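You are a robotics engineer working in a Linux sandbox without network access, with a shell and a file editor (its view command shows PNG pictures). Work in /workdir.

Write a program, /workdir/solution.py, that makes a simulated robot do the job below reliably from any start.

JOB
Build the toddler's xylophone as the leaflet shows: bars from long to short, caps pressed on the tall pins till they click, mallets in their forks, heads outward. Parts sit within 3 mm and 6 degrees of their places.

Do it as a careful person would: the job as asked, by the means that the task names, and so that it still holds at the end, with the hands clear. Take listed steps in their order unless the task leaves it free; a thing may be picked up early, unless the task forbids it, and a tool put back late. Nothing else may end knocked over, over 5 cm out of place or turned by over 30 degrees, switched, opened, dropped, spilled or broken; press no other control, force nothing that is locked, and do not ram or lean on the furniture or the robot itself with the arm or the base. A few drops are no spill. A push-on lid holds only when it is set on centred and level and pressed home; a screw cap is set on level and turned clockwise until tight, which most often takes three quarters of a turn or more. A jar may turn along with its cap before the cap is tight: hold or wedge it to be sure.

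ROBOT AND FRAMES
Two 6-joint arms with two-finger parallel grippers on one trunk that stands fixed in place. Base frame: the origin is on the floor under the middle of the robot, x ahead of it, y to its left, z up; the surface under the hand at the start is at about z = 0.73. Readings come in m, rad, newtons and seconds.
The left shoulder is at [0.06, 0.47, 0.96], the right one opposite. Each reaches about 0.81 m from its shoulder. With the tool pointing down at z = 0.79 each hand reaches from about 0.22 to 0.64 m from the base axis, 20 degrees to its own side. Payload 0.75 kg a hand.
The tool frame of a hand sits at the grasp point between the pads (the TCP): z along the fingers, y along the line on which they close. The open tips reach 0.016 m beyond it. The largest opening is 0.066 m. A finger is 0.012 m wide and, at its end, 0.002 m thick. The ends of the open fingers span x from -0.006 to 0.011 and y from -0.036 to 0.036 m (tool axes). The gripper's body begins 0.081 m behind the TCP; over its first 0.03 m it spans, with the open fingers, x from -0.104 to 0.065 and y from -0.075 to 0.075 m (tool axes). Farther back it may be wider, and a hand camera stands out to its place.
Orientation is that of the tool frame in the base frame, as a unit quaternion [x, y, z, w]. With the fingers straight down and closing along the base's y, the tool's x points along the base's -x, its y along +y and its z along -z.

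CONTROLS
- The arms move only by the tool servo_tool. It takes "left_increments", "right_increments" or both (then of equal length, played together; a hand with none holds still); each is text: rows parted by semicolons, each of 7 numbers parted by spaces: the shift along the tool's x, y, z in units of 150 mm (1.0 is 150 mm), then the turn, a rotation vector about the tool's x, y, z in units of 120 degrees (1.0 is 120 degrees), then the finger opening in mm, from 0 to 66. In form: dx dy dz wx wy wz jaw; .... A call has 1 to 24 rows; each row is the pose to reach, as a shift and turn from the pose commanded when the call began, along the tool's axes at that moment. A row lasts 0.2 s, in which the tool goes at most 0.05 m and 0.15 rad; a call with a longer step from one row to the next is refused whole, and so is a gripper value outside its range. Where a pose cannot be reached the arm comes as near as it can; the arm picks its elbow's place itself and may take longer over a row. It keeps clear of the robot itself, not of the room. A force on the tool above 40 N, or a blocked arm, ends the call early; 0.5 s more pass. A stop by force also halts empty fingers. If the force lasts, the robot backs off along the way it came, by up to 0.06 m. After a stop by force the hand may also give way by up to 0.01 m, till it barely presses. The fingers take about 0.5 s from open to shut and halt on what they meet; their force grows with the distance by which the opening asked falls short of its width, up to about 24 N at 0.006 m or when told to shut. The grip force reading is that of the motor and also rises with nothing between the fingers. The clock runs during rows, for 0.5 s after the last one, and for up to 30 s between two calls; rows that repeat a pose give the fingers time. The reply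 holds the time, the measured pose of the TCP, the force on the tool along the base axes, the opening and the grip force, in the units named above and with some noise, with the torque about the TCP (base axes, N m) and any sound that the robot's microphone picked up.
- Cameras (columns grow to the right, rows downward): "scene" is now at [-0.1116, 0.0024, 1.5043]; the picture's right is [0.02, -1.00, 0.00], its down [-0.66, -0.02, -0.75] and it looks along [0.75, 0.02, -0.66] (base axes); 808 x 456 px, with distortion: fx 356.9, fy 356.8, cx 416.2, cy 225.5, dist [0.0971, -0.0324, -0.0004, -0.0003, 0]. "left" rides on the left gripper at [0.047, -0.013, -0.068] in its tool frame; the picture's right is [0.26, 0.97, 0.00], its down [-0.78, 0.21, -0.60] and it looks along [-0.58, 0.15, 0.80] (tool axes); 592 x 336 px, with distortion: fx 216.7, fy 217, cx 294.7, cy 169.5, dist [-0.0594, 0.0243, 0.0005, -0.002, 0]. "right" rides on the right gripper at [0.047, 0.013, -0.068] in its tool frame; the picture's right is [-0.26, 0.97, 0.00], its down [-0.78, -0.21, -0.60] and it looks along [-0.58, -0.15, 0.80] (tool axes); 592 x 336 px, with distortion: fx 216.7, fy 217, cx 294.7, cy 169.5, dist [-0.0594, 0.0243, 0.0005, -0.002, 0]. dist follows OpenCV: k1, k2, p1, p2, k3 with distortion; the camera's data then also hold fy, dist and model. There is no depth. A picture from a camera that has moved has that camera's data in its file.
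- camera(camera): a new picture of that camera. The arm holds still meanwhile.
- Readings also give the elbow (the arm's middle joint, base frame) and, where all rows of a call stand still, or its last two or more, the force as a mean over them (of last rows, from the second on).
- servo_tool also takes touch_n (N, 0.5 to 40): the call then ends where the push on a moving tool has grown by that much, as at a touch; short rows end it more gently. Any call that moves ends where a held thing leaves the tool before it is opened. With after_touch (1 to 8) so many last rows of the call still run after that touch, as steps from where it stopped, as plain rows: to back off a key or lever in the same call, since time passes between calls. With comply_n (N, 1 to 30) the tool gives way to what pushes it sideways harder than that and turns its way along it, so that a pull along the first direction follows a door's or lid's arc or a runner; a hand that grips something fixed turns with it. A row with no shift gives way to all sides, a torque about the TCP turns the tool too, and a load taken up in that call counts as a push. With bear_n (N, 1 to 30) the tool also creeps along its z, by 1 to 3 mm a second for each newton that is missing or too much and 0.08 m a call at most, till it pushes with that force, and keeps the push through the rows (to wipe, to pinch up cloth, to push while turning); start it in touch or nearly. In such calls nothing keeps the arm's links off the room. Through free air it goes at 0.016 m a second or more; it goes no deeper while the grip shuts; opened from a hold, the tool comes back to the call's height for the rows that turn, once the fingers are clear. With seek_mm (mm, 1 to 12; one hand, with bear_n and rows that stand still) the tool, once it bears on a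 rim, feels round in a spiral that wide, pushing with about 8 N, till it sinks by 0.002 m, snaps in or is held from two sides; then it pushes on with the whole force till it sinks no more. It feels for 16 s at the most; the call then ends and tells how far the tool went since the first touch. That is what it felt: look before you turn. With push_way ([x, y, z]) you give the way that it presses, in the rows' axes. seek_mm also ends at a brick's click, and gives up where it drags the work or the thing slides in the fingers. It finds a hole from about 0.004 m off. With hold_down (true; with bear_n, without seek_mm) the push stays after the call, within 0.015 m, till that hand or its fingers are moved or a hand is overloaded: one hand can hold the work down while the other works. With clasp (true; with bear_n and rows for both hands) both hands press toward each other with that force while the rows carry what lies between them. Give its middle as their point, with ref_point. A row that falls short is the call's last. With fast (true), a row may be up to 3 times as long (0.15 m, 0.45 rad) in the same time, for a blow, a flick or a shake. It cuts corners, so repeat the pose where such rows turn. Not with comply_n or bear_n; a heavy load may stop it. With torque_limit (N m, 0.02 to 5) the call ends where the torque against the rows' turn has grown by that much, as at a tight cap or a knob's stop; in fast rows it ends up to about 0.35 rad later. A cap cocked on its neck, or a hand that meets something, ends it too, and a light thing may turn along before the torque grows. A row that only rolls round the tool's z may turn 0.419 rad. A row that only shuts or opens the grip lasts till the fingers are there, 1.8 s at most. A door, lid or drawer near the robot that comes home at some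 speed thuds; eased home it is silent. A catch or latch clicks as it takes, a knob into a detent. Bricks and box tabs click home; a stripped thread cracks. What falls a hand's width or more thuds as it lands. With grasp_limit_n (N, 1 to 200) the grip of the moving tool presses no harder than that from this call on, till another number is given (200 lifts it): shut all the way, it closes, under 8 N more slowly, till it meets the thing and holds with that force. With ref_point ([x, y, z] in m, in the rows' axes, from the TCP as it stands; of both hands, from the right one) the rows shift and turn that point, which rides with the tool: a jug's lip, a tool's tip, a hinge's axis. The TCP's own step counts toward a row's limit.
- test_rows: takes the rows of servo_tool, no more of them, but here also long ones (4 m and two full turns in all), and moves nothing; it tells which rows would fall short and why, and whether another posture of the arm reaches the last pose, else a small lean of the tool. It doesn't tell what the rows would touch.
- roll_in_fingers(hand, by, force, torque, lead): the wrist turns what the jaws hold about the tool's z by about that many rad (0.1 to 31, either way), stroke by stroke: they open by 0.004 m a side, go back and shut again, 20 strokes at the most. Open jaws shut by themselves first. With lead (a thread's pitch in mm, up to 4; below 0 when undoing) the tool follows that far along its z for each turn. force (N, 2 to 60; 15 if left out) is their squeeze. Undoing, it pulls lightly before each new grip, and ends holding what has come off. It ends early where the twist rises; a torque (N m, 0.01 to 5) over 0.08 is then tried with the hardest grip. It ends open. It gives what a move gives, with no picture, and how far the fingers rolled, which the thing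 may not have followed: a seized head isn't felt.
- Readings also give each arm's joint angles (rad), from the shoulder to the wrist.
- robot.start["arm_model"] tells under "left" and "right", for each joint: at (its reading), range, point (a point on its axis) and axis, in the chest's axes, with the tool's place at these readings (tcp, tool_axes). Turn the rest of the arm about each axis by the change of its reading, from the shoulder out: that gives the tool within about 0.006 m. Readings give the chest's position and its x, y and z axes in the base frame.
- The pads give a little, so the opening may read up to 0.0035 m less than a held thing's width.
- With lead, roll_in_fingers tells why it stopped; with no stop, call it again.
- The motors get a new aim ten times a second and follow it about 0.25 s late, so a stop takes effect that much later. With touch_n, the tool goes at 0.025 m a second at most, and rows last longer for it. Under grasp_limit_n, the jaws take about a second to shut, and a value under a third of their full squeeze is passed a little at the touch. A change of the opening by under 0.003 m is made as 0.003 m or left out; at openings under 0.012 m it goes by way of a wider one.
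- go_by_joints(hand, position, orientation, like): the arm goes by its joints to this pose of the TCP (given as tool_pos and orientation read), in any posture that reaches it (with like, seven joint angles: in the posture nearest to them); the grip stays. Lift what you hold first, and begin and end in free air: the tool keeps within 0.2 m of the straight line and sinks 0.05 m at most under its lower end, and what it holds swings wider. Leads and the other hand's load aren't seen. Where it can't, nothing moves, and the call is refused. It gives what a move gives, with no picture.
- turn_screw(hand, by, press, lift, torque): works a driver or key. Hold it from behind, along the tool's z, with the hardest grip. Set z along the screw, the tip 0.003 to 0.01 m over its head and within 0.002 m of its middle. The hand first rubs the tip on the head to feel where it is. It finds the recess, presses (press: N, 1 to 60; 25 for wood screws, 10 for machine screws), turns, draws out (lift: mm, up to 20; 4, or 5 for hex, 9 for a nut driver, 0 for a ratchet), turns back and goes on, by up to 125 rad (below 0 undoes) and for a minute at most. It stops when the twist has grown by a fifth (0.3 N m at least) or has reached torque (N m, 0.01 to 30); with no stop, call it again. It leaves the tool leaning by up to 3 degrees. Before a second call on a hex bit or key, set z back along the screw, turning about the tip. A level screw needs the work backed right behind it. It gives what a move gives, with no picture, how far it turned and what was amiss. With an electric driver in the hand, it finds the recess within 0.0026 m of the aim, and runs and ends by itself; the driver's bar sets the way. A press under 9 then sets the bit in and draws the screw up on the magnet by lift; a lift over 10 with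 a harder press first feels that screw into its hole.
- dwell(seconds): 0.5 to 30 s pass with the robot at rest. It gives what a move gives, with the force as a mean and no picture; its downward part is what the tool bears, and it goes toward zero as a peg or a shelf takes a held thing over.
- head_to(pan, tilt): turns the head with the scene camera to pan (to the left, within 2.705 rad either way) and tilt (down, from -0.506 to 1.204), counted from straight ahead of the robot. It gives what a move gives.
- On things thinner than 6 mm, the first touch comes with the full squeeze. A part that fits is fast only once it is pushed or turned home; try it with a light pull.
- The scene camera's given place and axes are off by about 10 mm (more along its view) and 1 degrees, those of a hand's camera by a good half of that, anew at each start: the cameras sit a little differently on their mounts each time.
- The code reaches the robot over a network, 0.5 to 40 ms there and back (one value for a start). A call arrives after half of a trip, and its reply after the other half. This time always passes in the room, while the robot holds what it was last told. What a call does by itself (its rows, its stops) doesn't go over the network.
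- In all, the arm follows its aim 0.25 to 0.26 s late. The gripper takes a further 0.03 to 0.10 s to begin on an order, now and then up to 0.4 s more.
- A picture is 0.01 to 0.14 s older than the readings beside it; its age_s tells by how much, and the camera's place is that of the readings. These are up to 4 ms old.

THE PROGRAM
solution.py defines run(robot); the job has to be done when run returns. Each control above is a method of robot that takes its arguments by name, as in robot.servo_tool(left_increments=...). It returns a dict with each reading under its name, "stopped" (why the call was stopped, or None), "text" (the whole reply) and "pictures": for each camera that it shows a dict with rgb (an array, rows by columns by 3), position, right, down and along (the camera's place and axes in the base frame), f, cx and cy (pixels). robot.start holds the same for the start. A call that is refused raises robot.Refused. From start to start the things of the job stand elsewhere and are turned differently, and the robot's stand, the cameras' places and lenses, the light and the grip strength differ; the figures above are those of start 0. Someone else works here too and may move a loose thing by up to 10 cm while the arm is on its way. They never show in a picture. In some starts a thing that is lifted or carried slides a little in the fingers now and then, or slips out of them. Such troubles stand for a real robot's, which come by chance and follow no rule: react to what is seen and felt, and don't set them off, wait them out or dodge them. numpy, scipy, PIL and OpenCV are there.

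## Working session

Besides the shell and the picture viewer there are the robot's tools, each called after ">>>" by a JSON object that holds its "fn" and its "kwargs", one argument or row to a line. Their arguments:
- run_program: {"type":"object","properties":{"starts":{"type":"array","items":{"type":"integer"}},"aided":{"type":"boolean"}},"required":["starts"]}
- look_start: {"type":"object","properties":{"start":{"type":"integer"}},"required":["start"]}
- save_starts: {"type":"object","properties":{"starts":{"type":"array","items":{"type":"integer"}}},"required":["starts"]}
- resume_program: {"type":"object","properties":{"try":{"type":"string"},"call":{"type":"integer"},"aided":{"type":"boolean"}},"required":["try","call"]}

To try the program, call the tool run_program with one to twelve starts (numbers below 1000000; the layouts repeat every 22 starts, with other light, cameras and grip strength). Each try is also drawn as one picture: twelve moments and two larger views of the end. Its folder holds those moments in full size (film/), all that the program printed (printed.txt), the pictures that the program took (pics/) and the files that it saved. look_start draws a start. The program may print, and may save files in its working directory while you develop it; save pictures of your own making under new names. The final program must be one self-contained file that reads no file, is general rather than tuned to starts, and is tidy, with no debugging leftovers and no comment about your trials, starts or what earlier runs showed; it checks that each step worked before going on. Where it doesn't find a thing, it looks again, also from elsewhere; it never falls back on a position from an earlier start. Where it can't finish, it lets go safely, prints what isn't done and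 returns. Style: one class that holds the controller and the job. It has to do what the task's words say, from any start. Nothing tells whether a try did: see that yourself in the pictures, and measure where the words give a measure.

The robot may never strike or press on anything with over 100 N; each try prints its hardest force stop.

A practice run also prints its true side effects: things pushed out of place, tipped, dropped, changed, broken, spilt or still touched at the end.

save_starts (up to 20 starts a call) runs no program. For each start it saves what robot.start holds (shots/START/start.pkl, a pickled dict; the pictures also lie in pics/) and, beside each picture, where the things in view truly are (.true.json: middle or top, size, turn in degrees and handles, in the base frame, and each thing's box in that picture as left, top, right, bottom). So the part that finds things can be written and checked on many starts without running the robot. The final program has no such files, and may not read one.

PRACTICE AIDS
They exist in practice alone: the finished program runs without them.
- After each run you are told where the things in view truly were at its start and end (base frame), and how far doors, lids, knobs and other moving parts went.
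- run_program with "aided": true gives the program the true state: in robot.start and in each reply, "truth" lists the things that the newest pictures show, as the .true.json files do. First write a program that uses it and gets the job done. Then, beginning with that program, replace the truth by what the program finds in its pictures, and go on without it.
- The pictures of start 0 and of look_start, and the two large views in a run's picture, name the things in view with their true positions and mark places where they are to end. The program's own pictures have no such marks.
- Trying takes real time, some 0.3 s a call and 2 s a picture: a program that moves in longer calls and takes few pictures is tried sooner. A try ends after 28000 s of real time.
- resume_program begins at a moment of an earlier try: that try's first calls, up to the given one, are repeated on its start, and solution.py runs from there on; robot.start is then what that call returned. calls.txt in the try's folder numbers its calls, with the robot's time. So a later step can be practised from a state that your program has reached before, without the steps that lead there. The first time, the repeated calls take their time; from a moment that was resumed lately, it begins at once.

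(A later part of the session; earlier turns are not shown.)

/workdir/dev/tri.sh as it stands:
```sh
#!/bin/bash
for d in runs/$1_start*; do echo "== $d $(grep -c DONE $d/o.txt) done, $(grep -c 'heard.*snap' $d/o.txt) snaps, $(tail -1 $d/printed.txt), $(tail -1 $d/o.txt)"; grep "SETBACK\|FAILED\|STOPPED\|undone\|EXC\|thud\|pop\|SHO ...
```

>>> {"fn": "run_program", "kwargs": {
  "starts": [22,25,28,30,31,32,35,36,37,38,39,40]
}}

```text
start 22: the program ran to its end; ended at 1223 s after 732 calls; force stops 0; side effects: none; picture: runs/023_start22/film.png
truly, at the start (base frame, m): xylophone frame middle [0.521, -0.035, 0.766], turned -90.0 degrees; red tone bar middle [0.595, -0.326, 0.744], turned -88.0 degrees; orange tone bar middle [0.595, 0.2, 0.744], turned -93.0 degrees; yellow tone bar middle [0.575, 0.417, 0.744], turned 69.0 degrees; green tone bar middle [0.595, -0.382, 0.744], turned -91.0 degrees; teal tone bar middle [0.595, -0.27, 0.744], turned -88.0 degrees; blue tone bar middle [0.485, 0.322, 0.744], turned -69.0 degrees; purple tone bar middle [0.611, -0.467, 0.744], turned 119.0 degrees; pink tone bar middle [0.697, 0.343, 0.744], turned -98.0 degrees; xylophone mallet middle [0.676, 0.062, 0.755], turned 90.0 degrees; xylophone mallet middle [0.675, -0.133, 0.755], turned -90.0 degrees; pin cap middle [0.683, 0.271, 0.746], turned 70.0 degrees; pin cap middle [0.391, -0.404, 0.746], turned -65.0 degrees; pin cap middle [0.395, 0.183, 0.746], turned 4.0 degrees; pin cap middle [0.37, -0.296, 0.737], turned -21.0 degrees; pin cap middle [0.396, 0.224, 0.746], turned -126.0 degrees
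truly, at the end (base frame, m): xylophone frame middle [0.521, -0.035, 0.766], turned -90.0 degrees; red tone bar middle [0.55, 0.118, 0.778], turned -90.0 degrees; orange tone bar middle [0.55, 0.075, 0.778], turned -91.0 degrees; yellow tone bar middle [0.549, 0.031, 0.778], turned -91.0 degrees; green tone bar middle [0.55, -0.014, 0.778], turned -90.0 degrees; teal tone bar middle [0.549, -0.058, 0.778], turned -90.0 degrees; blue tone bar middle [0.551, -0.101, 0.778], turned 90.0 degrees; purple tone bar middle [0.55, -0.146, 0.778], turned 90.0 degrees; pink tone bar middle [0.55, -0.189, 0.778], turned 90.0 degrees; xylophone mallet middle [0.442, 0.062, 0.769], turned 90.0 degrees; xylophone mallet middle [0.441, -0.133, 0.769], turned -90.0 degrees; pin cap middle [0.594, 0.119, 0.792], turned 102.0 degrees; pin cap middle [0.584, -0.101, 0.792], turned 120.0 degrees; pin cap middle [0.589, 0.031, 0.792], turned -53.0 degrees; pin cap middle [0.586, -0.057, 0.792], turned -139.0 degrees; pin cap middle [0.592, 0.075, 0.792], turned -50.0 degrees
undone 0

start 25: the program ran to its end; ended at 1029 s after 624 calls; force stops 0; side effects: none; picture: runs/023_start25/film.png
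truly, at the start (base frame, m): xylophone frame middle [0.521, 0.015, 0.766], turned -90.0 degrees; red tone bar middle [0.595, -0.276, 0.744], turned -88.0 degrees; orange tone bar middle [0.595, 0.25, 0.744], turned -93.0 degrees; yellow tone bar middle [0.635, 0.466, 0.744], turned 101.0 degrees; green tone bar middle [0.557, -0.409, 0.744], turned 177.0 degrees; teal tone bar middle [0.595, -0.22, 0.744], turned -88.0 degrees; blue tone bar middle [0.685, 0.38, 0.744], turned 97.0 degrees; purple tone bar middle [0.702, -0.336, 0.744], turned 180.0 degrees; pink tone bar middle [0.595, 0.306, 0.744], turned -91.0 degrees; xylophone mallet middle [0.676, 0.112, 0.755], turned 90.0 degrees; xylophone mallet middle [0.676, -0.083, 0.755], turned -90.0 degrees; pin cap middle [0.389, 0.166, 0.746], turned 56.0 degrees; pin cap middle [0.366, -0.184, 0.737], turned -130.0 degrees; pin cap middle [0.734, 0.332, 0.737], turned 46.0 degrees; pin cap middle [0.604, -0.444, 0.746], turned -109.0 degrees; pin cap middle [0.41, 0.396, 0.746], turned 159.0 degrees
truly, at the end (base frame, m): xylophone frame middle [0.521, 0.015, 0.766], turned -90.0 degrees; red tone bar middle [0.549, 0.168, 0.778], turned -90.0 degrees; orange tone bar middle [0.55, 0.125, 0.778], turned -90.0 degrees; yellow tone bar middle [0.55, 0.08, 0.778], turned 90.0 degrees; green tone bar middle [0.549, 0.036, 0.778], turned -90.0 degrees; teal tone bar middle [0.55, -0.008, 0.778], turned -90.0 degrees; blue tone bar middle [0.55, -0.051, 0.778], turned 89.0 degrees; purple tone bar middle [0.549, -0.095, 0.778], turned 91.0 degrees; pink tone bar middle [0.55, -0.14, 0.778], turned -90.0 degrees; xylophone mallet middle [0.442, 0.112, 0.769], turned 90.0 degrees; xylophone mallet middle [0.442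, -0.083, 0.769], turned -90.0 degrees; pin cap middle [0.588, 0.037, 0.792], turned -14.0 degrees; pin cap middle [0.586, -0.007, 0.792], turned -78.0 degrees; pin cap middle [0.589, 0.081, 0.792], turned 34.0 degrees; pin cap middle [0.581, -0.139, 0.792], turned 176.0 degrees; pin cap middle [0.594, 0.169, 0.792], turned 101.0 degrees
undone 0

start 28: the program ran to its end; ended at 1156 s after 677 calls; force stops 0; side effects: none; picture: runs/023_start28/film.png
truly, at the start (base frame, m): xylophone frame middle [0.521, -0.035, 0.766], turned -90.0 degrees; red tone bar middle [0.595, -0.326, 0.744], turned -88.0 degrees; orange tone bar middle [0.595, 0.2, 0.744], turned -93.0 degrees; yellow tone bar middle [0.676, 0.369, 0.744], turned 76.0 degrees; green tone bar middle [0.477, -0.461, 0.744], turned 20.0 degrees; teal tone bar middle [0.595, -0.27, 0.744], turned -88.0 degrees; blue tone bar middle [0.385, 0.304, 0.744], turned 72.0 degrees; purple tone bar middle [0.599, -0.419, 0.744], turned -95.0 degrees; pink tone bar middle [0.366, 0.228, 0.743], turned -106.0 degrees; xylophone mallet middle [0.676, 0.062, 0.755], turned 90.0 degrees; xylophone mallet middle [0.675, -0.133, 0.755], turned -90.0 degrees; pin cap middle [0.471, 0.342, 0.746], turned 56.0 degrees; pin cap middle [0.441, -0.244, 0.746], turned 164.0 degrees; pin cap middle [0.526, 0.331, 0.746], turned 84.0 degrees; pin cap middle [0.625, -0.525, 0.737], turned -107.0 degrees; pin cap middle [0.462, 0.388, 0.746], turned 111.0 degrees
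truly, at the end (base frame, m): xylophone frame middle [0.521, -0.035, 0.766], turned -90.0 degrees; red tone bar middle [0.549, 0.119, 0.778], turned -90.0 degrees; orange tone bar middle [0.549, 0.075, 0.778], turned -90.0 degrees; yellow tone bar middle [0.549, 0.03, 0.778], turned 90.0 degrees; green tone bar middle [0.549, -0.014, 0.778], turned -90.0 degrees; teal tone bar middle [0.55, -0.056, 0.778], turned -91.0 degrees; blue tone bar middle [0.55, -0.102, 0.778], turned -90.0 degrees; purple tone bar middle [0.551, -0.144, 0.778], turned -90.0 degrees; pink tone bar middle [0.55, -0.189, 0.778], turned 90.0 degrees; xylophone mallet middle [0.441, 0.063, 0.769], turned 90.0 degrees; xylophone mallet middle [0.442, -0.132, 0.769], turned -90.0 degrees; pin cap middle [0.589, 0.031, 0.792], turned 141.0 degrees; pin cap middle [0.586, -0.057, 0.792], turned 121.0 degrees; pin cap middle [0.588, -0.013, 0.792], turned 27.0 degrees; pin cap middle [0.581, -0.189, 0.792], turned -108.0 degrees; pin cap middle [0.591, 0.075, 0.792], turned -119.0 degrees
undone 0

start 30: the program ran to its end; ended at 1099 s after 637 calls; force stops 0; side effects: none; picture: runs/023_start30/film.png
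truly, at the start (base frame, m): xylophone frame middle [0.521, -0.035, 0.766], turned -90.0 degrees; red tone bar middle [0.652, -0.388, 0.744], turned -99.0 degrees; orange tone bar middle [0.595, 0.2, 0.744], turned -93.0 degrees; yellow tone bar middle [0.422, 0.343, 0.744], turned -7.0 degrees; green tone bar middle [0.371, -0.304, 0.742], turned 11.0 degrees; teal tone bar middle [0.57, -0.255, 0.744], turned -82.0 degrees; blue tone bar middle [0.562, 0.412, 0.744], turned -33.0 degrees; purple tone bar middle [0.589, -0.506, 0.743], turned -133.0 degrees; pink tone bar middle [0.595, 0.256, 0.744], turned -91.0 degrees; xylophone mallet middle [0.676, 0.062, 0.755], turned 90.0 degrees; xylophone mallet middle [0.675, -0.133, 0.755], turned -90.0 degrees; pin cap middle [0.681, 0.388, 0.746], turned 80.0 degrees; pin cap middle [0.494, -0.398, 0.746], turned -94.0 degrees; pin cap middle [0.696, 0.209, 0.746], turned 37.0 degrees; pin cap middle [0.462, -0.355, 0.746], turned 145.0 degrees; pin cap middle [0.674, 0.35, 0.746], turned -61.0 degrees
truly, at the end (base frame, m): xylophone frame middle [0.52, -0.035, 0.766], turned -90.0 degrees; red tone bar middle [0.548, 0.12, 0.778], turned -90.0 degrees; orange tone bar middle [0.549, 0.075, 0.778], turned -90.0 degrees; yellow tone bar middle [0.548, 0.032, 0.778], turned -90.0 degrees; green tone bar middle [0.548, -0.014, 0.778], turned -90.0 degrees; teal tone bar middle [0.55, -0.057, 0.778], turned -91.0 degrees; blue tone bar middle [0.55, -0.102, 0.778], turned -90.0 degrees; purple tone bar middle [0.55, -0.146, 0.778], turned -90.0 degrees; pink tone bar middle [0.548, -0.19, 0.778], turned -90.0 degrees; xylophone mallet middle [0.442, 0.063, 0.769], turned 90.0 degrees; xylophone mallet middle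 [0.441, -0.134, 0.769], turned -90.0 degrees; pin cap middle [0.593, 0.119, 0.792], turned 67.0 degrees; pin cap middle [0.581, -0.145, 0.792], turned -157.0 degrees; pin cap middle [0.587, -0.013, 0.792], turned 49.0 degrees; pin cap middle [0.583, -0.101, 0.792], turned -170.0 degrees; pin cap middle [0.591, 0.075, 0.792], turned -132.0 degrees
undone 0

start 31: the program ran to its end; ended at 1472 s after 810 calls; force stops 0; side effects: none; picture: runs/023_start31/film.png
truly, at the start (base frame, m): xylophone frame middle [0.521, 0.015, 0.766], turned -90.0 degrees; red tone bar middle [0.445, -0.366, 0.744], turned 136.0 degrees; orange tone bar middle [0.595, 0.25, 0.744], turned -93.0 degrees; yellow tone bar middle [0.672, 0.446, 0.744], turned 68.0 degrees; green tone bar middle [0.595, -0.332, 0.744], turned -91.0 degrees; teal tone bar middle [0.595, -0.22, 0.744], turned -88.0 degrees; blue tone bar middle [0.427, 0.357, 0.744], turned -3.0 degrees; purple tone bar middle [0.602, -0.412, 0.744], turned -107.0 degrees; pink tone bar middle [0.542, 0.348, 0.744], turned 38.0 degrees; xylophone mallet middle [0.676, 0.112, 0.755], turned 90.0 degrees; xylophone mallet middle [0.676, -0.083, 0.755], turned -90.0 degrees; pin cap middle [0.386, 0.271, 0.746], turned -8.0 degrees; pin cap middle [0.706, -0.23, 0.746], turned 170.0 degrees; pin cap middle [0.68, 0.341, 0.746], turned 0.0 degrees; pin cap middle [0.697, -0.265, 0.746], turned -98.0 degrees; pin cap middle [0.575, 0.462, 0.746], turned 30.0 degrees
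truly, at the end (base frame, m): xylophone frame middle [0.524, 0.009, 0.766], turned -87.0 degrees; red tone bar middle [0.545, 0.163, 0.778], turned -87.0 degrees; orange tone bar middle [0.547, 0.119, 0.778], turned -87.0 degrees; yellow tone bar middle [0.549, 0.075, 0.778], turned 93.0 degrees; green tone bar middle [0.551, 0.032, 0.778], turned -87.0 degrees; teal tone bar middle [0.553, -0.013, 0.778], turned -87.0 degrees; blue tone bar middle [0.556, -0.056, 0.778], turned 92.0 degrees; purple tone bar middle [0.559, -0.101, 0.778], turned -87.0 degrees; pink tone bar middle [0.561, -0.145, 0.778], turned 93.0 degrees; xylophone mallet middle [0.44, 0.1, 0.769], turned 93.0 degrees; xylophone mallet middle [0.449, -0.094, 0.769], turned -87.0 degrees; pin cap middle [0.59, 0.034, 0.792], turned -121.0 degrees; pin cap middle [0.59, -0.054, 0.792], turned -165.0 degrees; pin cap middle [0.589, 0.078, 0.792], turned -54.0 degrees; pin cap middle [0.59, -0.098, 0.792], turned -127.0 degrees; pin cap middle [0.589, 0.166, 0.792], turned -58.0 degrees
undone 0

start 32: the program ran to its end; ended at 1975 s after 1083 calls; force stops 1, the hardest at 50 N; side effects: none; picture: runs/023_start32/film.png
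truly, at the start (base frame, m): xylophone frame middle [0.521, -0.035, 0.766], turned -90.0 degrees; red tone bar middle [0.595, -0.326, 0.744], turned -88.0 degrees; orange tone bar middle [0.381, 0.247, 0.744], turned 8.0 degrees; yellow tone bar middle [0.62, 0.382, 0.744], turned -69.0 degrees; green tone bar middle [0.373, -0.244, 0.742], turned 9.0 degrees; teal tone bar middle [0.414, -0.391, 0.744], turned 55.0 degrees; blue tone bar middle [0.595, 0.256, 0.744], turned 101.0 degrees; purple tone bar middle [0.546, -0.509, 0.741], turned 80.0 degrees; pink tone bar middle [0.49, 0.402, 0.744], turned -179.0 degrees; xylophone mallet middle [0.676, 0.062, 0.755], turned 90.0 degrees; xylophone mallet middle [0.675, -0.133, 0.755], turned -90.0 degrees; pin cap middle [0.369, 0.149, 0.737], turned -96.0 degrees; pin cap middle [0.707, -0.29, 0.746], turned 35.0 degrees; pin cap middle [0.382, 0.101, 0.746], turned 94.0 degrees; pin cap middle [0.496, -0.402, 0.746], turned -169.0 degrees; pin cap middle [0.734, 0.253, 0.737], turned -72.0 degrees
truly, at the end (base frame, m): xylophone frame middle [0.521, -0.035, 0.766], turned -90.0 degrees; red tone bar middle [0.55, 0.119, 0.778], turned -90.0 degrees; orange tone bar middle [0.549, 0.074, 0.778], turned 90.0 degrees; yellow tone bar middle [0.549, 0.031, 0.778], turned -90.0 degrees; green tone bar middle [0.55, -0.014, 0.778], turned -90.0 degrees; teal tone bar middle [0.549, -0.058, 0.778], turned -90.0 degrees; blue tone bar middle [0.55, -0.101, 0.778], turned 90.0 degrees; purple tone bar middle [0.55, -0.146, 0.778], turned 90.0 degrees; pink tone bar middle [0.549, -0.189, 0.778], turned 90.0 degrees; xylophone mallet middle [0.442, 0.064, 0.769], turned 90.0 degrees; xylophone mallet middle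 [0.441, -0.134, 0.769], turned -90.0 degrees; pin cap middle [0.591, 0.075, 0.792], turned -122.0 degrees; pin cap middle [0.588, -0.013, 0.792], turned 62.0 degrees; pin cap middle [0.589, 0.031, 0.792], turned 44.0 degrees; pin cap middle [0.583, -0.101, 0.792], turned 27.0 degrees; pin cap middle [0.581, -0.189, 0.792], turned 135.0 degrees
undone 0

start 35: the program ran to its end; ended at 1400 s after 814 calls; force stops 0; side effects: none; picture: runs/023_start35/film.png
truly, at the start (base frame, m): xylophone frame middle [0.521, -0.035, 0.766], turned -90.0 degrees; red tone bar middle [0.401, -0.393, 0.744], turned -93.0 degrees; orange tone bar middle [0.679, 0.211, 0.744], turned -90.0 degrees; yellow tone bar middle [0.58, 0.401, 0.744], turned -132.0 degrees; green tone bar middle [0.595, -0.382, 0.744], turned -91.0 degrees; teal tone bar middle [0.566, -0.27, 0.744], turned -100.0 degrees; blue tone bar middle [0.441, 0.379, 0.744], turned 105.0 degrees; purple tone bar middle [0.595, -0.512, 0.735], turned -90.0 degrees; pink tone bar middle [0.595, 0.256, 0.744], turned -91.0 degrees; xylophone mallet middle [0.676, 0.062, 0.755], turned 90.0 degrees; xylophone mallet middle [0.675, -0.133, 0.755], turned -90.0 degrees; pin cap middle [0.369, 0.167, 0.737], turned -55.0 degrees; pin cap middle [0.418, -0.351, 0.746], turned -47.0 degrees; pin cap middle [0.665, 0.403, 0.746], turned 32.0 degrees; pin cap middle [0.368, -0.274, 0.737], turned 32.0 degrees; pin cap middle [0.401, 0.005, 0.746], turned -31.0 degrees
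truly, at the end (base frame, m): xylophone frame middle [0.521, -0.035, 0.766], turned -90.0 degrees; red tone bar middle [0.549, 0.118, 0.778], turned 90.0 degrees; orange tone bar middle [0.549, 0.074, 0.778], turned -90.0 degrees; yellow tone bar middle [0.549, 0.03, 0.778], turned -90.0 degrees; green tone bar middle [0.55, -0.014, 0.778], turned -90.0 degrees; teal tone bar middle [0.55, -0.058, 0.778], turned -90.0 degrees; blue tone bar middle [0.549, -0.101, 0.778], turned -90.0 degrees; purple tone bar middle [0.55, -0.146, 0.778], turned 90.0 degrees; pink tone bar middle [0.55, -0.19, 0.778], turned 90.0 degrees; xylophone mallet middle [0.441, 0.063, 0.769], turned 90.0 degrees; xylophone mallet middle [0.442, -0.133, 0.769], turned -90.0 degrees; pin cap middle [0.591, 0.075, 0.792], turned 108.0 degrees; pin cap middle [0.582, -0.145, 0.792], turned -172.0 degrees; pin cap middle [0.594, 0.119, 0.792], turned 2.0 degrees; pin cap middle [0.586, -0.057, 0.792], turned -88.0 degrees; pin cap middle [0.588, -0.013, 0.792], turned 9.0 degrees
undone 0

start 36: the program ran to its end; ended at 1866 s after 958 calls; force stops 2, the hardest at 44 N; side effects: none; picture: runs/023_start36/film.png
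truly, at the start (base frame, m): xylophone frame middle [0.521, -0.035, 0.766], turned -90.0 degrees; red tone bar middle [0.439, -0.448, 0.744], turned -23.0 degrees; orange tone bar middle [0.496, 0.24, 0.744], turned -173.0 degrees; yellow tone bar middle [0.366, 0.187, 0.742], turned 153.0 degrees; green tone bar middle [0.564, -0.379, 0.744], turned 174.0 degrees; teal tone bar middle [0.595, -0.27, 0.744], turned -88.0 degrees; blue tone bar middle [0.592, 0.226, 0.744], turned -148.0 degrees; purple tone bar middle [0.672, -0.469, 0.744], turned -179.0 degrees; pink tone bar middle [0.742, 0.254, 0.735], turned -175.0 degrees; xylophone mallet middle [0.676, 0.062, 0.755], turned 90.0 degrees; xylophone mallet middle [0.675, -0.133, 0.755], turned -90.0 degrees; pin cap middle [0.469, 0.376, 0.746], turned 60.0 degrees; pin cap middle [0.469, -0.304, 0.746], turned -57.0 degrees; pin cap middle [0.697, 0.352, 0.746], turned 169.0 degrees; pin cap middle [0.52, -0.31, 0.746], turned -37.0 degrees; pin cap middle [0.431, 0.293, 0.746], turned 158.0 degrees
truly, at the end (base frame, m): xylophone frame middle [0.379, -0.168, 0.764], turned 170.0 degrees; red tone bar middle [0.524, -0.222, 0.782], turned 170.0 degrees; orange tone bar middle [0.481, -0.214, 0.78], turned 170.0 degrees; yellow tone bar middle [0.439, -0.207, 0.779], turned 170.0 degrees; green tone bar middle [0.395, -0.199, 0.777], turned -11.0 degrees; teal tone bar middle [0.352, -0.191, 0.775], turned 171.0 degrees; blue tone bar middle [0.309, -0.184, 0.774], turned 170.0 degrees; purple tone bar middle [0.265, -0.176, 0.772], turned 169.0 degrees; pink tone bar middle [0.247, -0.15, 0.778], turned -180.0 degrees; xylophone mallet middle [0.677, 0.064, 0.755], turned 90.0 degrees; xylophone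 mallet middle [0.678, -0.131, 0.755], turned -90.0 degrees; pin cap middle [0.517, -0.266, 0.795], turned 103.0 degrees; pin cap middle [0.302, -0.218, 0.787], turned 122.0 degrees; pin cap middle [0.474, -0.256, 0.793], turned 88.0 degrees; pin cap middle [0.431, -0.246, 0.791], turned -62.0 degrees; pin cap middle [0.345, -0.228, 0.788], turned -81.0 degrees
undone 3

start 37: the program ran to its end; ended at 2266 s after 1195 calls; force stops 12, the hardest at 46 N; side effects: none; picture: runs/023_start37/film.png
truly, at the start (base frame, m): xylophone frame middle [0.521, 0.015, 0.766], turned -90.0 degrees; red tone bar middle [0.595, -0.276, 0.744], turned -88.0 degrees; orange tone bar middle [0.595, 0.25, 0.744], turned -93.0 degrees; yellow tone bar middle [0.648, 0.445, 0.744], turned 57.0 degrees; green tone bar middle [0.595, -0.332, 0.744], turned -91.0 degrees; teal tone bar middle [0.595, -0.22, 0.744], turned -88.0 degrees; blue tone bar middle [0.729, 0.352, 0.743], turned -94.0 degrees; purple tone bar middle [0.517, -0.444, 0.744], turned -88.0 degrees; pink tone bar middle [0.517, 0.382, 0.744], turned 25.0 degrees; xylophone mallet middle [0.676, 0.113, 0.755], turned 90.0 degrees; xylophone mallet middle [0.676, -0.083, 0.755], turned -90.0 degrees; pin cap middle [0.683, 0.289, 0.746], turned 61.0 degrees; pin cap middle [0.604, -0.472, 0.737], turned 59.0 degrees; pin cap middle [0.709, 0.255, 0.746], turned -172.0 degrees; pin cap middle [0.719, -0.269, 0.746], turned -12.0 degrees; pin cap middle [0.384, 0.091, 0.746], turned -73.0 degrees
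truly, at the end (base frame, m): xylophone frame middle [0.325, -0.123, 0.762], turned -125.0 degrees; red tone bar middle [0.436, -0.013, 0.778], turned -125.0 degrees; orange tone bar middle [0.411, -0.049, 0.777], turned -125.0 degrees; yellow tone bar middle [0.385, -0.085, 0.777], turned 54.0 degrees; green tone bar middle [0.361, -0.121, 0.776], turned 55.0 degrees; teal tone bar middle [0.336, -0.158, 0.775], turned -124.0 degrees; blue tone bar middle [0.309, -0.193, 0.774], turned 56.0 degrees; purple tone bar middle [0.284, -0.229, 0.773], turned 55.0 degrees; pink tone bar middle [0.259, -0.265, 0.773], turned -126.0 degrees; xylophone mallet middle [0.676, 0.112, 0.755], turned 90.0 degrees; xylophone mallet middle [0.676, -0.083, 0.755], turned -90.0 degrees; pin cap middle [0.445, -0.074, 0.792], turned 56.0 degrees; pin cap middle [0.33, -0.344, 0.737], turned 70.0 degrees; pin cap middle [0.418, -0.109, 0.791], turned 143.0 degrees; pin cap middle [0.364, -0.179, 0.789], turned -14.0 degrees; pin cap middle [0.391, -0.144, 0.79], turned -178.0 degrees
undone 3

start 38: the program ran to its end; ended at 1705 s after 920 calls; force stops 0; side effects: none; picture: runs/023_start38/film.png
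truly, at the start (base frame, m): xylophone frame middle [0.521, 0.015, 0.766], turned -90.0 degrees; red tone bar middle [0.478, -0.386, 0.744], turned 178.0 degrees; orange tone bar middle [0.595, 0.25, 0.744], turned -93.0 degrees; yellow tone bar middle [0.6, 0.462, 0.744], turned -167.0 degrees; green tone bar middle [0.679, -0.378, 0.744], turned -99.0 degrees; teal tone bar middle [0.551, -0.275, 0.744], turned 11.0 degrees; blue tone bar middle [0.678, 0.407, 0.744], turned -173.0 degrees; purple tone bar middle [0.539, -0.428, 0.744], turned -177.0 degrees; pink tone bar middle [0.454, 0.444, 0.744], turned -112.0 degrees; xylophone mallet middle [0.676, 0.112, 0.755], turned 90.0 degrees; xylophone mallet middle [0.676, -0.083, 0.755], turned -90.0 degrees; pin cap middle [0.588, 0.294, 0.746], turned 60.0 degrees; pin cap middle [0.383, -0.275, 0.746], turned 159.0 degrees; pin cap middle [0.366, 0.05, 0.737], turned 159.0 degrees; pin cap middle [0.367, -0.198, 0.737], turned -167.0 degrees; pin cap middle [0.682, 0.307, 0.746], turned 1.0 degrees
truly, at the end (base frame, m): xylophone frame middle [0.519, 0.014, 0.766], turned -90.0 degrees; red tone bar middle [0.548, 0.168, 0.778], turned -90.0 degrees; orange tone bar middle [0.548, 0.125, 0.778], turned -90.0 degrees; yellow tone bar middle [0.548, 0.08, 0.778], turned 90.0 degrees; green tone bar middle [0.549, 0.037, 0.778], turned 90.0 degrees; teal tone bar middle [0.548, -0.008, 0.778], turned -90.0 degrees; blue tone bar middle [0.548, -0.052, 0.778], turned 90.0 degrees; purple tone bar middle [0.548, -0.095, 0.778], turned 90.0 degrees; pink tone bar middle [0.547, -0.14, 0.778], turned 88.0 degrees; xylophone mallet middle [0.44, 0.112, 0.769], turned 90.0 degrees; xylophone mallet middle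 [0.439, -0.083, 0.769], turned -90.0 degrees; pin cap middle [0.59, 0.124, 0.792], turned 28.0 degrees; pin cap middle [0.578, -0.14, 0.792], turned 1.0 degrees; pin cap middle [0.586, 0.036, 0.792], turned 107.0 degrees; pin cap middle [0.584, -0.008, 0.792], turned -107.0 degrees; pin cap middle [0.593, 0.168, 0.792], turned 29.0 degrees
undone 0

start 39: the program ran to its end; ended at 1108 s after 649 calls; force stops 0; side effects: none; picture: runs/023_start39/film.png
truly, at the start (base frame, m): xylophone frame middle [0.521, -0.035, 0.766], turned -90.0 degrees; red tone bar middle [0.646, -0.512, 0.743], turned -171.0 degrees; orange tone bar middle [0.595, 0.2, 0.744], turned -93.0 degrees; yellow tone bar middle [0.651, 0.401, 0.744], turned 91.0 degrees; green tone bar middle [0.535, -0.39, 0.744], turned -89.0 degrees; teal tone bar middle [0.595, -0.27, 0.744], turned -88.0 degrees; blue tone bar middle [0.595, 0.312, 0.744], turned -93.0 degrees; purple tone bar middle [0.531, -0.457, 0.744], turned -108.0 degrees; pink tone bar middle [0.595, 0.256, 0.744], turned -91.0 degrees; xylophone mallet middle [0.676, 0.062, 0.755], turned 90.0 degrees; xylophone mallet middle [0.675, -0.133, 0.755], turned -90.0 degrees; pin cap middle [0.436, 0.281, 0.746], turned 28.0 degrees; pin cap middle [0.616, -0.312, 0.746], turned 36.0 degrees; pin cap middle [0.441, 0.358, 0.746], turned -11.0 degrees; pin cap middle [0.411, -0.282, 0.746], turned 46.0 degrees; pin cap middle [0.489, 0.34, 0.746], turned -27.0 degrees
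truly, at the end (base frame, m): xylophone frame middle [0.521, -0.035, 0.766], turned -90.0 degrees; red tone bar middle [0.55, 0.118, 0.778], turned -90.0 degrees; orange tone bar middle [0.55, 0.074, 0.778], turned -90.0 degrees; yellow tone bar middle [0.549, 0.03, 0.778], turned 90.0 degrees; green tone bar middle [0.55, -0.014, 0.778], turned 90.0 degrees; teal tone bar middle [0.55, -0.057, 0.778], turned -92.0 degrees; blue tone bar middle [0.55, -0.101, 0.778], turned -90.0 degrees; purple tone bar middle [0.55, -0.146, 0.778], turned 90.0 degrees; pink tone bar middle [0.549, -0.189, 0.778], turned -90.0 degrees; xylophone mallet middle [0.441, 0.063, 0.769], turned 90.0 degrees; xylophone mallet middle [0.441, -0.133, 0.769], turned -90.0 degrees; pin cap middle [0.589, 0.031, 0.792], turned 74.0 degrees; pin cap middle [0.581, -0.145, 0.792], turned 32.0 degrees; pin cap middle [0.594, 0.119, 0.792], turned 4.0 degrees; pin cap middle [0.586, -0.057, 0.792], turned -91.0 degrees; pin cap middle [0.591, 0.075, 0.792], turned -147.0 degrees
undone 0

start 40: the program ran to its end; ended at 2610 s after 1337 calls; force stops 0; side effects: none; picture: runs/023_start40/film.png
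truly, at the start (base frame, m): xylophone frame middle [0.521, -0.035, 0.766], turned -90.0 degrees; red tone bar middle [0.58, -0.328, 0.744], turned 95.0 degrees; orange tone bar middle [0.571, 0.246, 0.744], turned -97.0 degrees; yellow tone bar middle [0.589, 0.422, 0.744], turned 128.0 degrees; green tone bar middle [0.532, -0.514, 0.735], turned 87.0 degrees; teal tone bar middle [0.716, -0.343, 0.744], turned 179.0 degrees; blue tone bar middle [0.623, 0.195, 0.744], turned -94.0 degrees; purple tone bar middle [0.502, -0.406, 0.744], turned 51.0 degrees; pink tone bar middle [0.391, 0.325, 0.744], turned -140.0 degrees; xylophone mallet middle [0.676, 0.062, 0.755], turned 90.0 degrees; xylophone mallet middle [0.675, -0.133, 0.755], turned -90.0 degrees; pin cap middle [0.466, 0.366, 0.746], turned -44.0 degrees; pin cap middle [0.59, -0.446, 0.746], turned 133.0 degrees; pin cap middle [0.707, 0.256, 0.746], turned -130.0 degrees; pin cap middle [0.658, -0.469, 0.746], turned -51.0 degrees; pin cap middle [0.382, 0.131, 0.746], turned -112.0 degrees
truly, at the end (base frame, m): xylophone frame middle [0.501, -0.107, 0.766], turned -108.0 degrees; red tone bar middle [0.578, 0.03, 0.778], turned 71.0 degrees; orange tone bar middle [0.563, -0.012, 0.778], turned -108.0 degrees; yellow tone bar middle [0.548, -0.053, 0.778], turned 71.0 degrees; green tone bar middle [0.535, -0.096, 0.778], turned -108.0 degrees; teal tone bar middle [0.52, -0.137, 0.778], turned 72.0 degrees; blue tone bar middle [0.507, -0.179, 0.778], turned -109.0 degrees; purple tone bar middle [0.494, -0.221, 0.778], turned -108.0 degrees; pink tone bar middle [0.48, -0.263, 0.778], turned 72.0 degrees; xylophone mallet middle [0.676, 0.062, 0.755], turned 90.0 degrees; xylophone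 mallet middle [0.676, -0.133, 0.755], turned -90.0 degrees; pin cap middle [0.619, 0.016, 0.792], turned 28.0 degrees; pin cap middle [0.531, -0.164, 0.76], turned 101.0 degrees; pin cap middle [0.586, -0.066, 0.792], turned -151.0 degrees; pin cap middle [0.556, -0.148, 0.792], turned 33.0 degrees; pin cap middle [0.572, -0.107, 0.792], turned 144.0 degrees
undone 4
```

```bash
cd /workdir && dev/tri.sh 023 130 | awk '{print}' | head -230
```

```text
== runs/023_start22 18 done, 8 snaps, undone 0, 732 1223 real 1357 s, in calls 1250 s
67 116 STOPPED servo_tool stopped in row 6 (left hand): the held thing left the tool; the commanded pose is now the measured one [
67 116 KEY heard thud
67 116 SETBACK a move was cut short: stopped in row 6 (left hand): the held thing left the tool; the commanded pose is now the mea
436 721 STOPPED servo_tool None ["left hand out of reach, approached as far as the arm can: row 8 (row 8: the arm would meet the r
436 721 SETBACK a move was cut short: out of reach
679 1127 STOPPED servo_tool stopped in row 7 (right hand): the held thing left the tool; the commanded pose is now the measured on
679 1127 SETBACK a move was cut short: stopped in row 7 (right hand): the held thing left the tool; the commanded pose is now the 
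== runs/023_start25 18 done, 8 snaps, undone 0, 624 1029 real 1178 s, in calls 1088 s
== runs/023_start28 18 done, 8 snaps, undone 0, 677 1156 real 1335 s, in calls 1226 s
66 120 SETBACK the red bar isn't as it was
613 1014 SETBACK the frame isn't where it was
619 1032 SETBACK the frame isn't where it was
625 1050 SETBACK the frame isn't where it was
644 1103 SETBACK the frame isn't where it was
== runs/023_start30 18 done, 8 snaps, undone 0, 637 1099 real 1258 s, in calls 1165 s
566 943 SETBACK the frame isn't where it was
574 963 SETBACK the frame isn't where it was
585 990 SETBACK the frame isn't where it was
606 1043 SETBACK the frame isn't where it was
== runs/023_start31 18 done, 8 snaps, undone 0, 810 1472 real 1667 s, in calls 1514 s
672 1170 SETBACK the frame isn't where it was
683 1198 SETBACK the frame isn't where it was
696 1230 SETBACK the frame isn't where it was
706 1262 SETBACK the mallet isn't as it was
734 1315 SETBACK the frame isn't where it was
736 1318 SETBACK the mallet has shifted in the fingers
751 1342 SETBACK the frame isn't where it was
759 1379 SETBACK the mallet isn't as it was
== runs/023_start32 18 done, 8 snaps, undone 0, 1083 1974 real 2241 s, in calls 2003 s
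277 489 SETBACK the purple bar isn't as it was
384 667 SHOVE cap left [738.1 247.5  -2.   -0.   -0.    0. ] [728.3 220.    8.3] az -30 tilt 45 xz 0.71 way [-0. 76.  0.] end [738
387 676 SETBACK the cap isn't as it was
645 1095 SETBACK the cap isn't as it was
648 1100 SETBACK the cap isn't as it was
650 1102 SHOVE cap left [738.2 247.2  -2.   -0.   -0.1   3. ] [728.5 227.    8.3] az -15 tilt 45 xz 0.71 way [-1.9 35.9  0. ] end 
669 1138 SETBACK the cap isn't as it was
672 1144 SETBACK the cap isn't as it was
679 1154 SETBACK the cap isn't as it was
682 1160 SETBACK the cap isn't as it was
754 1282 SETBACK no hand can take the mallet there
756 1284 SETBACK no hand can take the mallet there
830 1416 SETBACK the frame isn't where it was
840 1440 SETBACK the frame isn't where it was
848 1460 STOPPED servo_tool stopped in row 8 (left hand): the held thing left the tool; the commanded pose is now the measured one
848 1460 SETBACK a move was cut short: stopped in row 8 (left hand): the held thing left the tool; the commanded pose is now the m
904 1585 SETBACK the frame isn't where it was
907 1593 SETBACK the mallet can't be made out in the fingers
914 1604 SETBACK the mallet can't be made out in the fingers
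944 1679 SETBACK the frame isn't where it was
950 1695 SETBACK the frame isn't where it was
956 1711 SETBACK the frame isn't where it was
963 1737 STOPPED servo_tool stopped in row 1 (left hand): the force on the tool passed its limit at 50 N (the readings are from af
963 1737 SETBACK a move was cut short: stopped in row 1 (left hand): the force on the tool passed its limit at 50 N (the readings 
== runs/023_start35 18 done, 8 snaps, undone 0, 814 1400 real 1543 s, in calls 1381 s
99 176 STOPPED servo_tool stopped in row 7 (left hand): the held thing left the tool; the commanded pose is now the measured one [
99 176 SETBACK a move was cut short: stopped in row 7 (left hand): the held thing left the tool; the commanded pose is now the mea
158 273 STOPPED servo_tool stopped in row 5 (left hand): the held thing left the tool; the commanded pose is now the measured one 
158 273 SETBACK a move was cut short: stopped in row 5 (left hand): the held thing left the tool; the commanded pose is now the me
165 289 SETBACK the yellow bar isn't as it was
168 292 SETBACK the yellow bar isn't as it was
301 514 SHOVE purple bar right [ 587.3 -511.6   -3.1    0.2    0.1    0.4] [ 537.6 -477.1   14.5] az -90 tilt 25 xz 0.42 way [  0.
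342 613 STOPPED servo_tool stopped in row 8 (left hand): the held thing left the tool; the commanded pose is now the measured one 
342 613 KEY heard thud
342 613 SETBACK a move was cut short: stopped in row 8 (left hand): the held thing left the tool; the commanded pose is now the me
426 750 SETBACK the cap isn't as it was
770 1315 SETBACK the frame isn't where it was
779 1338 SETBACK the frame isn't where it was
== runs/023_start36 15 done, 7 snaps, undone 3, 958 1866 real 2173 s, in calls 1747 s
238 412 SHOVE pink bar left [740.9 255.5  -3.6  -0.3  -0.1  95.1] [728.9 286.6  14.9] az 0 tilt 35 xz 0.57 way [  0. 110.   0.] en
253 449 SHOVE pink bar left [740.  350.7  -2.4   0.   -0.1  91.6] [730.2 384.3  16.2] az -15 tilt 35 xz 0.57 way [ 0. 30.  0.] end
267 486 SHOVE pink bar left [741.2 366.5  -2.9  -0.3  -0.2  91.7] [731.4 395.3  15.7] az 15 tilt 35 xz 0.57 way [ 0. 60.  0.] end 
281 523 SHOVE pink bar left [743.8 412.9  -2.5  -0.3  -0.1  92.8] [733.4 441.7  16.1] az 15 tilt 35 xz 0.57 way [-15.  26.   0.] e
451 826 SETBACK the cap isn't as it was
605 1074 SETBACK the cap isn't as it was
609 1079 SETBACK the cap isn't as it was
651 1177 SETBACK the cap isn't as it was
655 1182 SETBACK the cap isn't as it was
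668 1219 SETBACK the cap isn't as it was
702 1298 SETBACK the cap isn't as it was
731 1362 SETBACK the cap isn't as it was
753 1408 SETBACK the fingers don't get down round the cap
762 1420 SETBACK the fingers don't get down round the cap
775 1438 SETBACK the cap has shifted in the fingers
777 1443 STOPPED servo_tool stopped in row 14 (right hand): the held thing left the tool; the commanded pose is now the measured o
777 1443 SETBACK a move was cut short: stopped in row 14 (right hand): the held thing left the tool; the commanded pose is now the
784 1457 SETBACK the cap isn't as it was
786 1459 SETBACK the cap isn't as it was
788 1461 SETBACK the cap isn't as it was
790 1463 SETBACK the cap isn't as it was
792 1465 SETBACK the cap isn't as it was
794 1468 SETBACK the cap isn't as it was
796 1473 SETBACK the cap isn't as it was
799 1480 SETBACK the cap isn't as it was
801 1485 SETBACK the cap isn't as it was
803 1489 SETBACK the cap isn't as it was
807 1497 SETBACK the cap isn't as it was
809 1502 SETBACK the cap isn't as it was
811 1505 SETBACK the cap isn't as it was
815 1517 SETBACK the cap isn't as it was
828 1549 STOPPED servo_tool stopped in row 14 (right hand): the force on the tool passed its limit at 44 N (the readings are from 
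828 1549 SETBACK a move was cut short: stopped in row 14 (right hand): the force on the tool passed its limit at 44 N (the reading
831 1560 STOPPED servo_tool stopped in row 20 (right hand): the force on the tool passed its limit at 40 N (the readings are from 
831 1560 SETBACK a move was cut short: stopped in row 20 (right hand): the force on the tool passed its limit at 40 N (the reading
834 1569 STOPPED servo_tool stopped in row 9 (right hand): the held thing left the tool; the commanded pose is now the measured on
834 1569 SETBACK a move was cut short: stopped in row 9 (right hand): the held thing left the tool; the commanded pose is now the 
836 1571 FAILED the pink bar's cap
849 1602 SETBACK the cap isn't as it was
851 1606 SETBACK the cap isn't as it was
853 1610 SETBACK the cap isn't as it was
856 1615 SETBACK the cap isn't as it was
861 1629 SETBACK the cap isn't as it was
866 1645 SETBACK the cap isn't as it was
869 1653 SETBACK the cap isn't as it was
873 1665 SETBACK the cap isn't as it was
877 1681 SETBACK the cap isn't as it was
882 1697 SETBACK the cap isn't as it was
887 1713 SETBACK the cap isn't as it was
890 1718 SETBACK the cap isn't as it was
893 1722 SETBACK the cap isn't as it was
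896 1727 SETBACK the cap isn't as it was
899 1731 SETBACK the cap isn't as it was
902 1738 SETBACK the cap isn't as it was
904 1742 SETBACK the cap isn't as it was
909 1753 SETBACK the cap isn't as it was
911 1759 SETBACK the cap isn't as it was
914 1765 SETBACK the cap isn't as it was
918 1774 SETBACK the cap isn't as it was
923 1786 SHOVE cap right [ 239.5 -217.6   16.1   56.4  -50.   117.7] [ 249.2 -233.9   35.4] az 0 tilt 5 xz 0.09 way [-16.8  24.9  
925 1792 SETBACK the cap isn't as it was
927 1798 SETBACK the cap isn't as it was
930 1802 SETBACK the cap isn't as it was
935 1817 SETBACK the cap isn't as it was
938 1822 SETBACK the cap isn't as it was
943 1834 SETBACK the cap isn't as it was
948 1845 SETBACK the cap isn't as it was
953 1856 SETBACK the cap isn't as it was
956 1861 SETBACK the cap isn't as it was
957 1863 FAILED the pink bar's cap
== runs/023_start37 15 done, 7 snaps, undone 3, 1195 2266 real 2691 s, in calls 2214 s
425 714 SETBACK the cap isn't as it was
428 720 SETBACK the cap isn't as it was
456 771 SETBACK the cap has shifted in the fingers
514 865 STOPPED servo_tool stopped in row 7 (right hand): the held thing left the tool; the commanded pose is now the measured one
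514 865 SETBACK a move was cut short: stopped in row 7 (right hand): the held thing left the tool; the commanded pose is now the m
612 1042 SETBACK the cap isn't as it was
682 1186 SETBACK the cap isn't as it was
723 1270 SETBACK the cap isn't in the grip
744 1321 SETBACK the cap isn't as it was
774 1389 SETBACK the cap isn't as it was
789 1417 SETBACK the cap isn't as it was
808 1456 SETBACK the cap isn't as it was
843 1517 SETBACK the pink bar's cap can't be found
860 1553 SETBACK the cap isn't as it was
862 1554 SETBACK the cap isn't as it was
871 1572 STOPPED servo_tool stopped in row 8 (left hand): the held thing left the tool; the commanded pose is now the measured one
871 1572 SETBACK a move was cut short: stopped in row 8 (left hand): the held thing left the tool; the commanded pose is now the m
878 1585 SETBACK the cap isn't as it was
890 1616 SETBACK the cap isn't as it was
895 1625 SETBACK the cap isn't as it was
898 1632 SETBACK no hand can take the cap there
900 1636 SETBACK no hand can take the cap there
903 1644 SETBACK the cap isn't as it was
905 1646 SETBACK the cap isn't as it was
908 1651 SETBACK the cap isn't as it was
914 1665 SETBACK the cap isn't as it was
921 1680 SETBACK the cap isn't as it was
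926 1688 SETBACK the cap isn't as it was
932 1700 SETBACK the cap isn't as it was
942 1722 SETBACK the cap isn't as it was
948 1735 SETBACK the cap isn't as it was
950 1737 SETBACK the cap isn't as it was
953 1742 SETBACK the cap isn't as it was
963 1762 SETBACK the cap isn't as it was
965 1764 SETBACK the cap isn't as it was
969 1772 SETBACK the cap isn't as it was
969 1772 FAILED the pink bar's cap
995 1825 STOPPED servo_tool stopped in row 1 (left hand): the held thing left the tool; the commanded pose is now the measured one
995 1825 SETBACK a move was cut short: stopped in row 1 (left hand): the held thing left the tool; the commanded pose is now the m
1010 1849 STOPPED servo_tool stopped in row 9 (left hand): the force on the tool passed its limit at 42 N (the readings are from a
1010 1849 SETBACK a move was cut short: stopped in row 9 (left hand): the force on the tool passed its limit at 42 N (the readings
1011 1850 KEY heard pop
1014 1854 SETBACK the cap has shifted in the fingers
1018 1861 STOPPED servo_tool stopped in row 9 (left hand): the force on the tool passed its limit at 43 N (the readings are from a
1018 1861 SETBACK a move was cut short: stopped in row 9 (left hand): the force on the tool passed its limit at 43 N (the readings
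1022 1867 STOPPED servo_tool stopped in row 8 (left hand): the force on the tool passed its limit at 45 N (the readings are from a
1022 1867 SETBACK a move was cut short: stopped in row 8 (left hand): the force on the tool passed its limit at 45 N (the readings
1026 1874 STOPPED servo_tool stopped in row 9 (left hand): the force on the tool passed its limit at 41 N (the readings are from a
1026 1874 SETBACK a move was cut short: stopped in row 9 (left hand): the force on the tool passed its limit at 41 N (the readings
1031 1884 STOPPED servo_tool stopped in row 8 (left hand): the force on the tool passed its limit at 40 N (the readings are from a
1031 1884 SETBACK a move was cut short: stopped in row 8 (left hand): the force on the tool passed its limit at 40 N (the readings
1035 1893 STOPPED servo_tool stopped in row 9 (left hand): the force on the tool passed its limit at 46 N (the readings are from a
1035 1893 SETBACK a move was cut short: stopped in row 9 (left hand): the force on the tool passed its limit at 46 N (the readings
1040 1905 STOPPED servo_tool stopped in row 5 (left hand): the force on the tool passed its limit at 40 N (the readings are from a
1040 1905 SETBACK a move was cut short: stopped in row 5 (left hand): the force on the tool passed its limit at 40 N (the readings
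1044 1916 STOPPED servo_tool stopped in row 8 (left hand): the force on the tool passed its limit at 42 N (the readings are from a
1044 1916 SETBACK a move was cut short: stopped in row 8 (left hand): the force on the tool passed its limit at 42 N (the readings
1049 1931 STOPPED servo_tool stopped in row 15 (left hand): the force on the tool passed its limit at 40 N (the readings are from 
1049 1931 SETBACK a move was cut short: stopped in row 15 (left hand): the force on the tool passed its limit at 40 N (the reading
1053 1943 STOPPED servo_tool stopped in row 8 (left hand): the force on the tool passed its limit at 43 N (the readings are from a
1053 1943 SETBACK a move was cut short: stopped in row 8 (left hand): the force on the tool passed its limit at 43 N (the readings
1057 1952 STOPPED servo_tool stopped in row 9 (left hand): the force on the tool passed its limit at 40 N (the readings are from a
1057 1952 SETBACK a move was cut short: stopped in row 9 (left hand): the force on the tool passed its limit at 40 N (the readings
1062 1963 STOPPED servo_tool stopped in row 4 (left hand): the force on the tool passed its limit at 40 N (the readings are from a
1062 1963 SETBACK a move was cut short: stopped in row 4 (left hand): the force on the tool passed its limit at 40 N (the readings
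1071 1982 SETBACK the cap isn't as it was
1087 2010 SETBACK the cap has shifted in the fingers
1097 2036 SETBACK the frame can't be found
1107 2063 SETBACK the frame can't be found
1131 2113 SETBACK the frame can't be found
1141 2140 SETBACK the frame can't be found
1151 2167 SETBACK the frame can't be found
1176 2214 SETBACK the frame can't be found
1186 2241 SETBACK the frame can't be found
1194 2261 FAILED the pink bar's cap
== runs/023_start38 18 done, 8 snaps, undone 0, 920 1704 real 1964 s, in calls 1735 s
41 76 SETBACK the red bar isn't as it was
424 721 SETBACK the cap doesn't reach its place in this grip
628 1052 SETBACK the cap isn't as it was
632 1059 SETBACK the cap isn't as it was
640 1074 SETBACK the cap isn't as it was
646 1089 SETBACK the cap isn't as it was
754 1285 SETBACK the frame isn't where it was
762 1306 SETBACK the frame isn't where it was
770 1326 SETBACK the frame isn't where it was
789 1376 SETBACK the frame isn't where it was
795 1393 SETBACK the frame isn't where it was
801 1409 SETBACK the frame isn't where it was
830 1474 SETBACK the frame isn't where it was
836 1491 SETBACK the frame isn't where it was
```

```bash
cd /workdir && grep "found cap" runs/023_start36/o.txt | head -8 | cut -c1-100; grep -v "  frame\|KEY\|  held\|  lined\|press" runs/023_start36/o.txt | awk '($1>=445 && $1<=462) || ($1>=595 && $1<=780)' | cut -c1-170
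```

```text
39 58 found cap [435.  181.8   7.   -0.    0.    0. ] 1.00 58
39 58 found cap [694.5 354.3   7.    0.   -0.   -0. ] 1.00 58
39 58 found cap [ 518.1 -310.7    7.    -0.    -0.    -0. ] 1.00 58
39 58 found cap [466.5 377.8   7.   -0.    0.   -0. ] 1.00 58
39 58 found cap [ 467.9 -304.8    7.     0.     0.    -0. ] 1.00 58
39 58 found cap [428.6 294.5   7.   -0.   -0.   -0. ] 1.00 58
39 58 found cap [ 339.1 -331.5   -1.   -17.2   88.8   17.2] 1.00 58
39 58 found cap [ 369.6 -253.    -2.     0.     0.     0. ] 1.00 58
448 821   verify cap [0.1 0.3 0.2] 1.00 58
448 821 DONE the green bar's cap
448 821 route cap right final cost 2.14 [ 359.4 -253.    10.7] az 0 tilt 30 xz 0.50 lee 0.14
451 826   check cap [ 369.8 -254.5   -1.  -124.8    5.1  124.9] d [ 0.2 -1.5  1. ] 1.00 54
451 826 SETBACK the cap isn't as it was
452 828 route cap right final cost 2.65 [ 361.2 -253.8   11.9] az -5 tilt 40 xz -0.64 lee 0.29
454 832   check cap [ 370.2 -254.1   -1.  -125.4    3.9  125.5] d [0.4 0.4 0. ] 1.00 58
457 836   check cap [ 370.2 -253.9   -1.  -125.7    3.2  126. ] d [-0.   0.2  0. ] 0.95 55
459 840   gripped w 14.5 short -0.5 [-0.7  0.   0.8]
460 842 route cap right final cost 1.26 [572.3 -56.8  60.5] az 0 tilt 50 xz 0.77 lee 0.20
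601 1070   verify cap [0.1 0.5 0.4] 1.00 58
601 1070 DONE the purple bar's cap
603 1072 found cap [ 561.3 -156.2   21.2   -0.     0.     0. ] 1.00 18
605 1074   check cap None
605 1074 SETBACK the cap isn't as it was
607 1076 found cap [ 564.7 -156.7   21.2    0.    -0.     0. ] 1.00 23
609 1079   check cap None
609 1079 SETBACK the cap isn't as it was
649 1172 found cap [ 560.7 -159.4   21.2   -0.    -0.     0. ] 1.00 19
651 1177   check cap None
651 1177 SETBACK the cap isn't as it was
653 1179 found cap [ 564.8 -155.6   21.2    0.    -0.    -0. ] 1.00 22
655 1182   check cap None
655 1182 SETBACK the cap isn't as it was
665 1208 found cap [ 582.7   59.1   62.  -125.9   15.9  113.1] 0.78 45
668 1219   check cap None
668 1219 SETBACK the cap isn't as it was
699 1293 found cap [579.8 106.8  63.3  38.  -70.7  30.6] 1.00 37
702 1298   check cap None
702 1298 SETBACK the cap isn't as it was
728 1352 found cap [580.6 110.8  61.3 -99.1  38.   78.7] 0.76 44
731 1362   check cap None
731 1362 SETBACK the cap isn't as it was
743 1389 found cap [ 566.9 -134.8   62.1  -31.   -74.5  -22.1] 1.00 58
743 1389 route cap right final cost 0.92 [ 560.8 -131.7   74.4] az -31 tilt 45 xz -0.70 lee 0.19
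746 1397   check cap [ 575.1 -139.8   56.7  -34.2  -73.4  -26.1] d [ 8.3 -5.1 -5.5] 0.80 41
750 1404   check cap [ 577.1 -140.1   55.   -39.9  -71.1  -33.2] d [ 1.9 -0.3 -1.7] 0.59 27
753 1408 SETBACK the fingers don't get down round the cap
754 1409 route cap right final cost 2.99 [ 573.5 -138.1   69.5] az -35 tilt 21 xz -0.34 lee 0.10
756 1411   check cap [ 581.  -143.8   52.4  -42.4  -70.   -36.3] d [ 3.9 -3.7 -2.6] 1.00 23
759 1415   check cap [ 581.6 -144.1   51.5  -38.8  -71.6  -31.9] d [ 0.6 -0.3 -0.9] 1.00 21
762 1420 SETBACK the fingers don't get down round the cap
763 1421 route cap right final cost 5.48 [ 577.2 -141.2   65.8] az -37 tilt 26 xz -0.42 lee 0.09
765 1423   check cap [ 581.9 -144.8   50.7  -34.9  -73.2  -26.9] d [ 0.2 -0.7 -0.8] 1.00 19
768 1427   check cap [ 581.2 -143.9   51.5  -33.   -73.9  -24.6] d [-0.7  0.9  0.8] 0.88 21
772 1432   gripped w 14.7 short -0.9 [-0.7  0.   1.6]
773 1433 route cap right final cost 0.31 [ 577.1 -200.7   58.8] az 75 tilt 55 xz 0.82 lee 0.35
775 1438 SETBACK the cap has shifted in the fingers
776 1439 route cap right rest [ 310.  -120.    -1.    90.7  -52.4   90.7] cost 3.09 [ 310.1 -120.3   11. ] az -60 tilt 32 xz -0.52 lee 0.38
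777 1443 STOPPED servo_tool stopped in row 14 (right hand): the held thing left the tool; the commanded pose is now the measured one []
777 1443 SETBACK a move was cut short: stopped in row 14 (right hand): the held thing left the tool; the commanded pose is now the measured one
```

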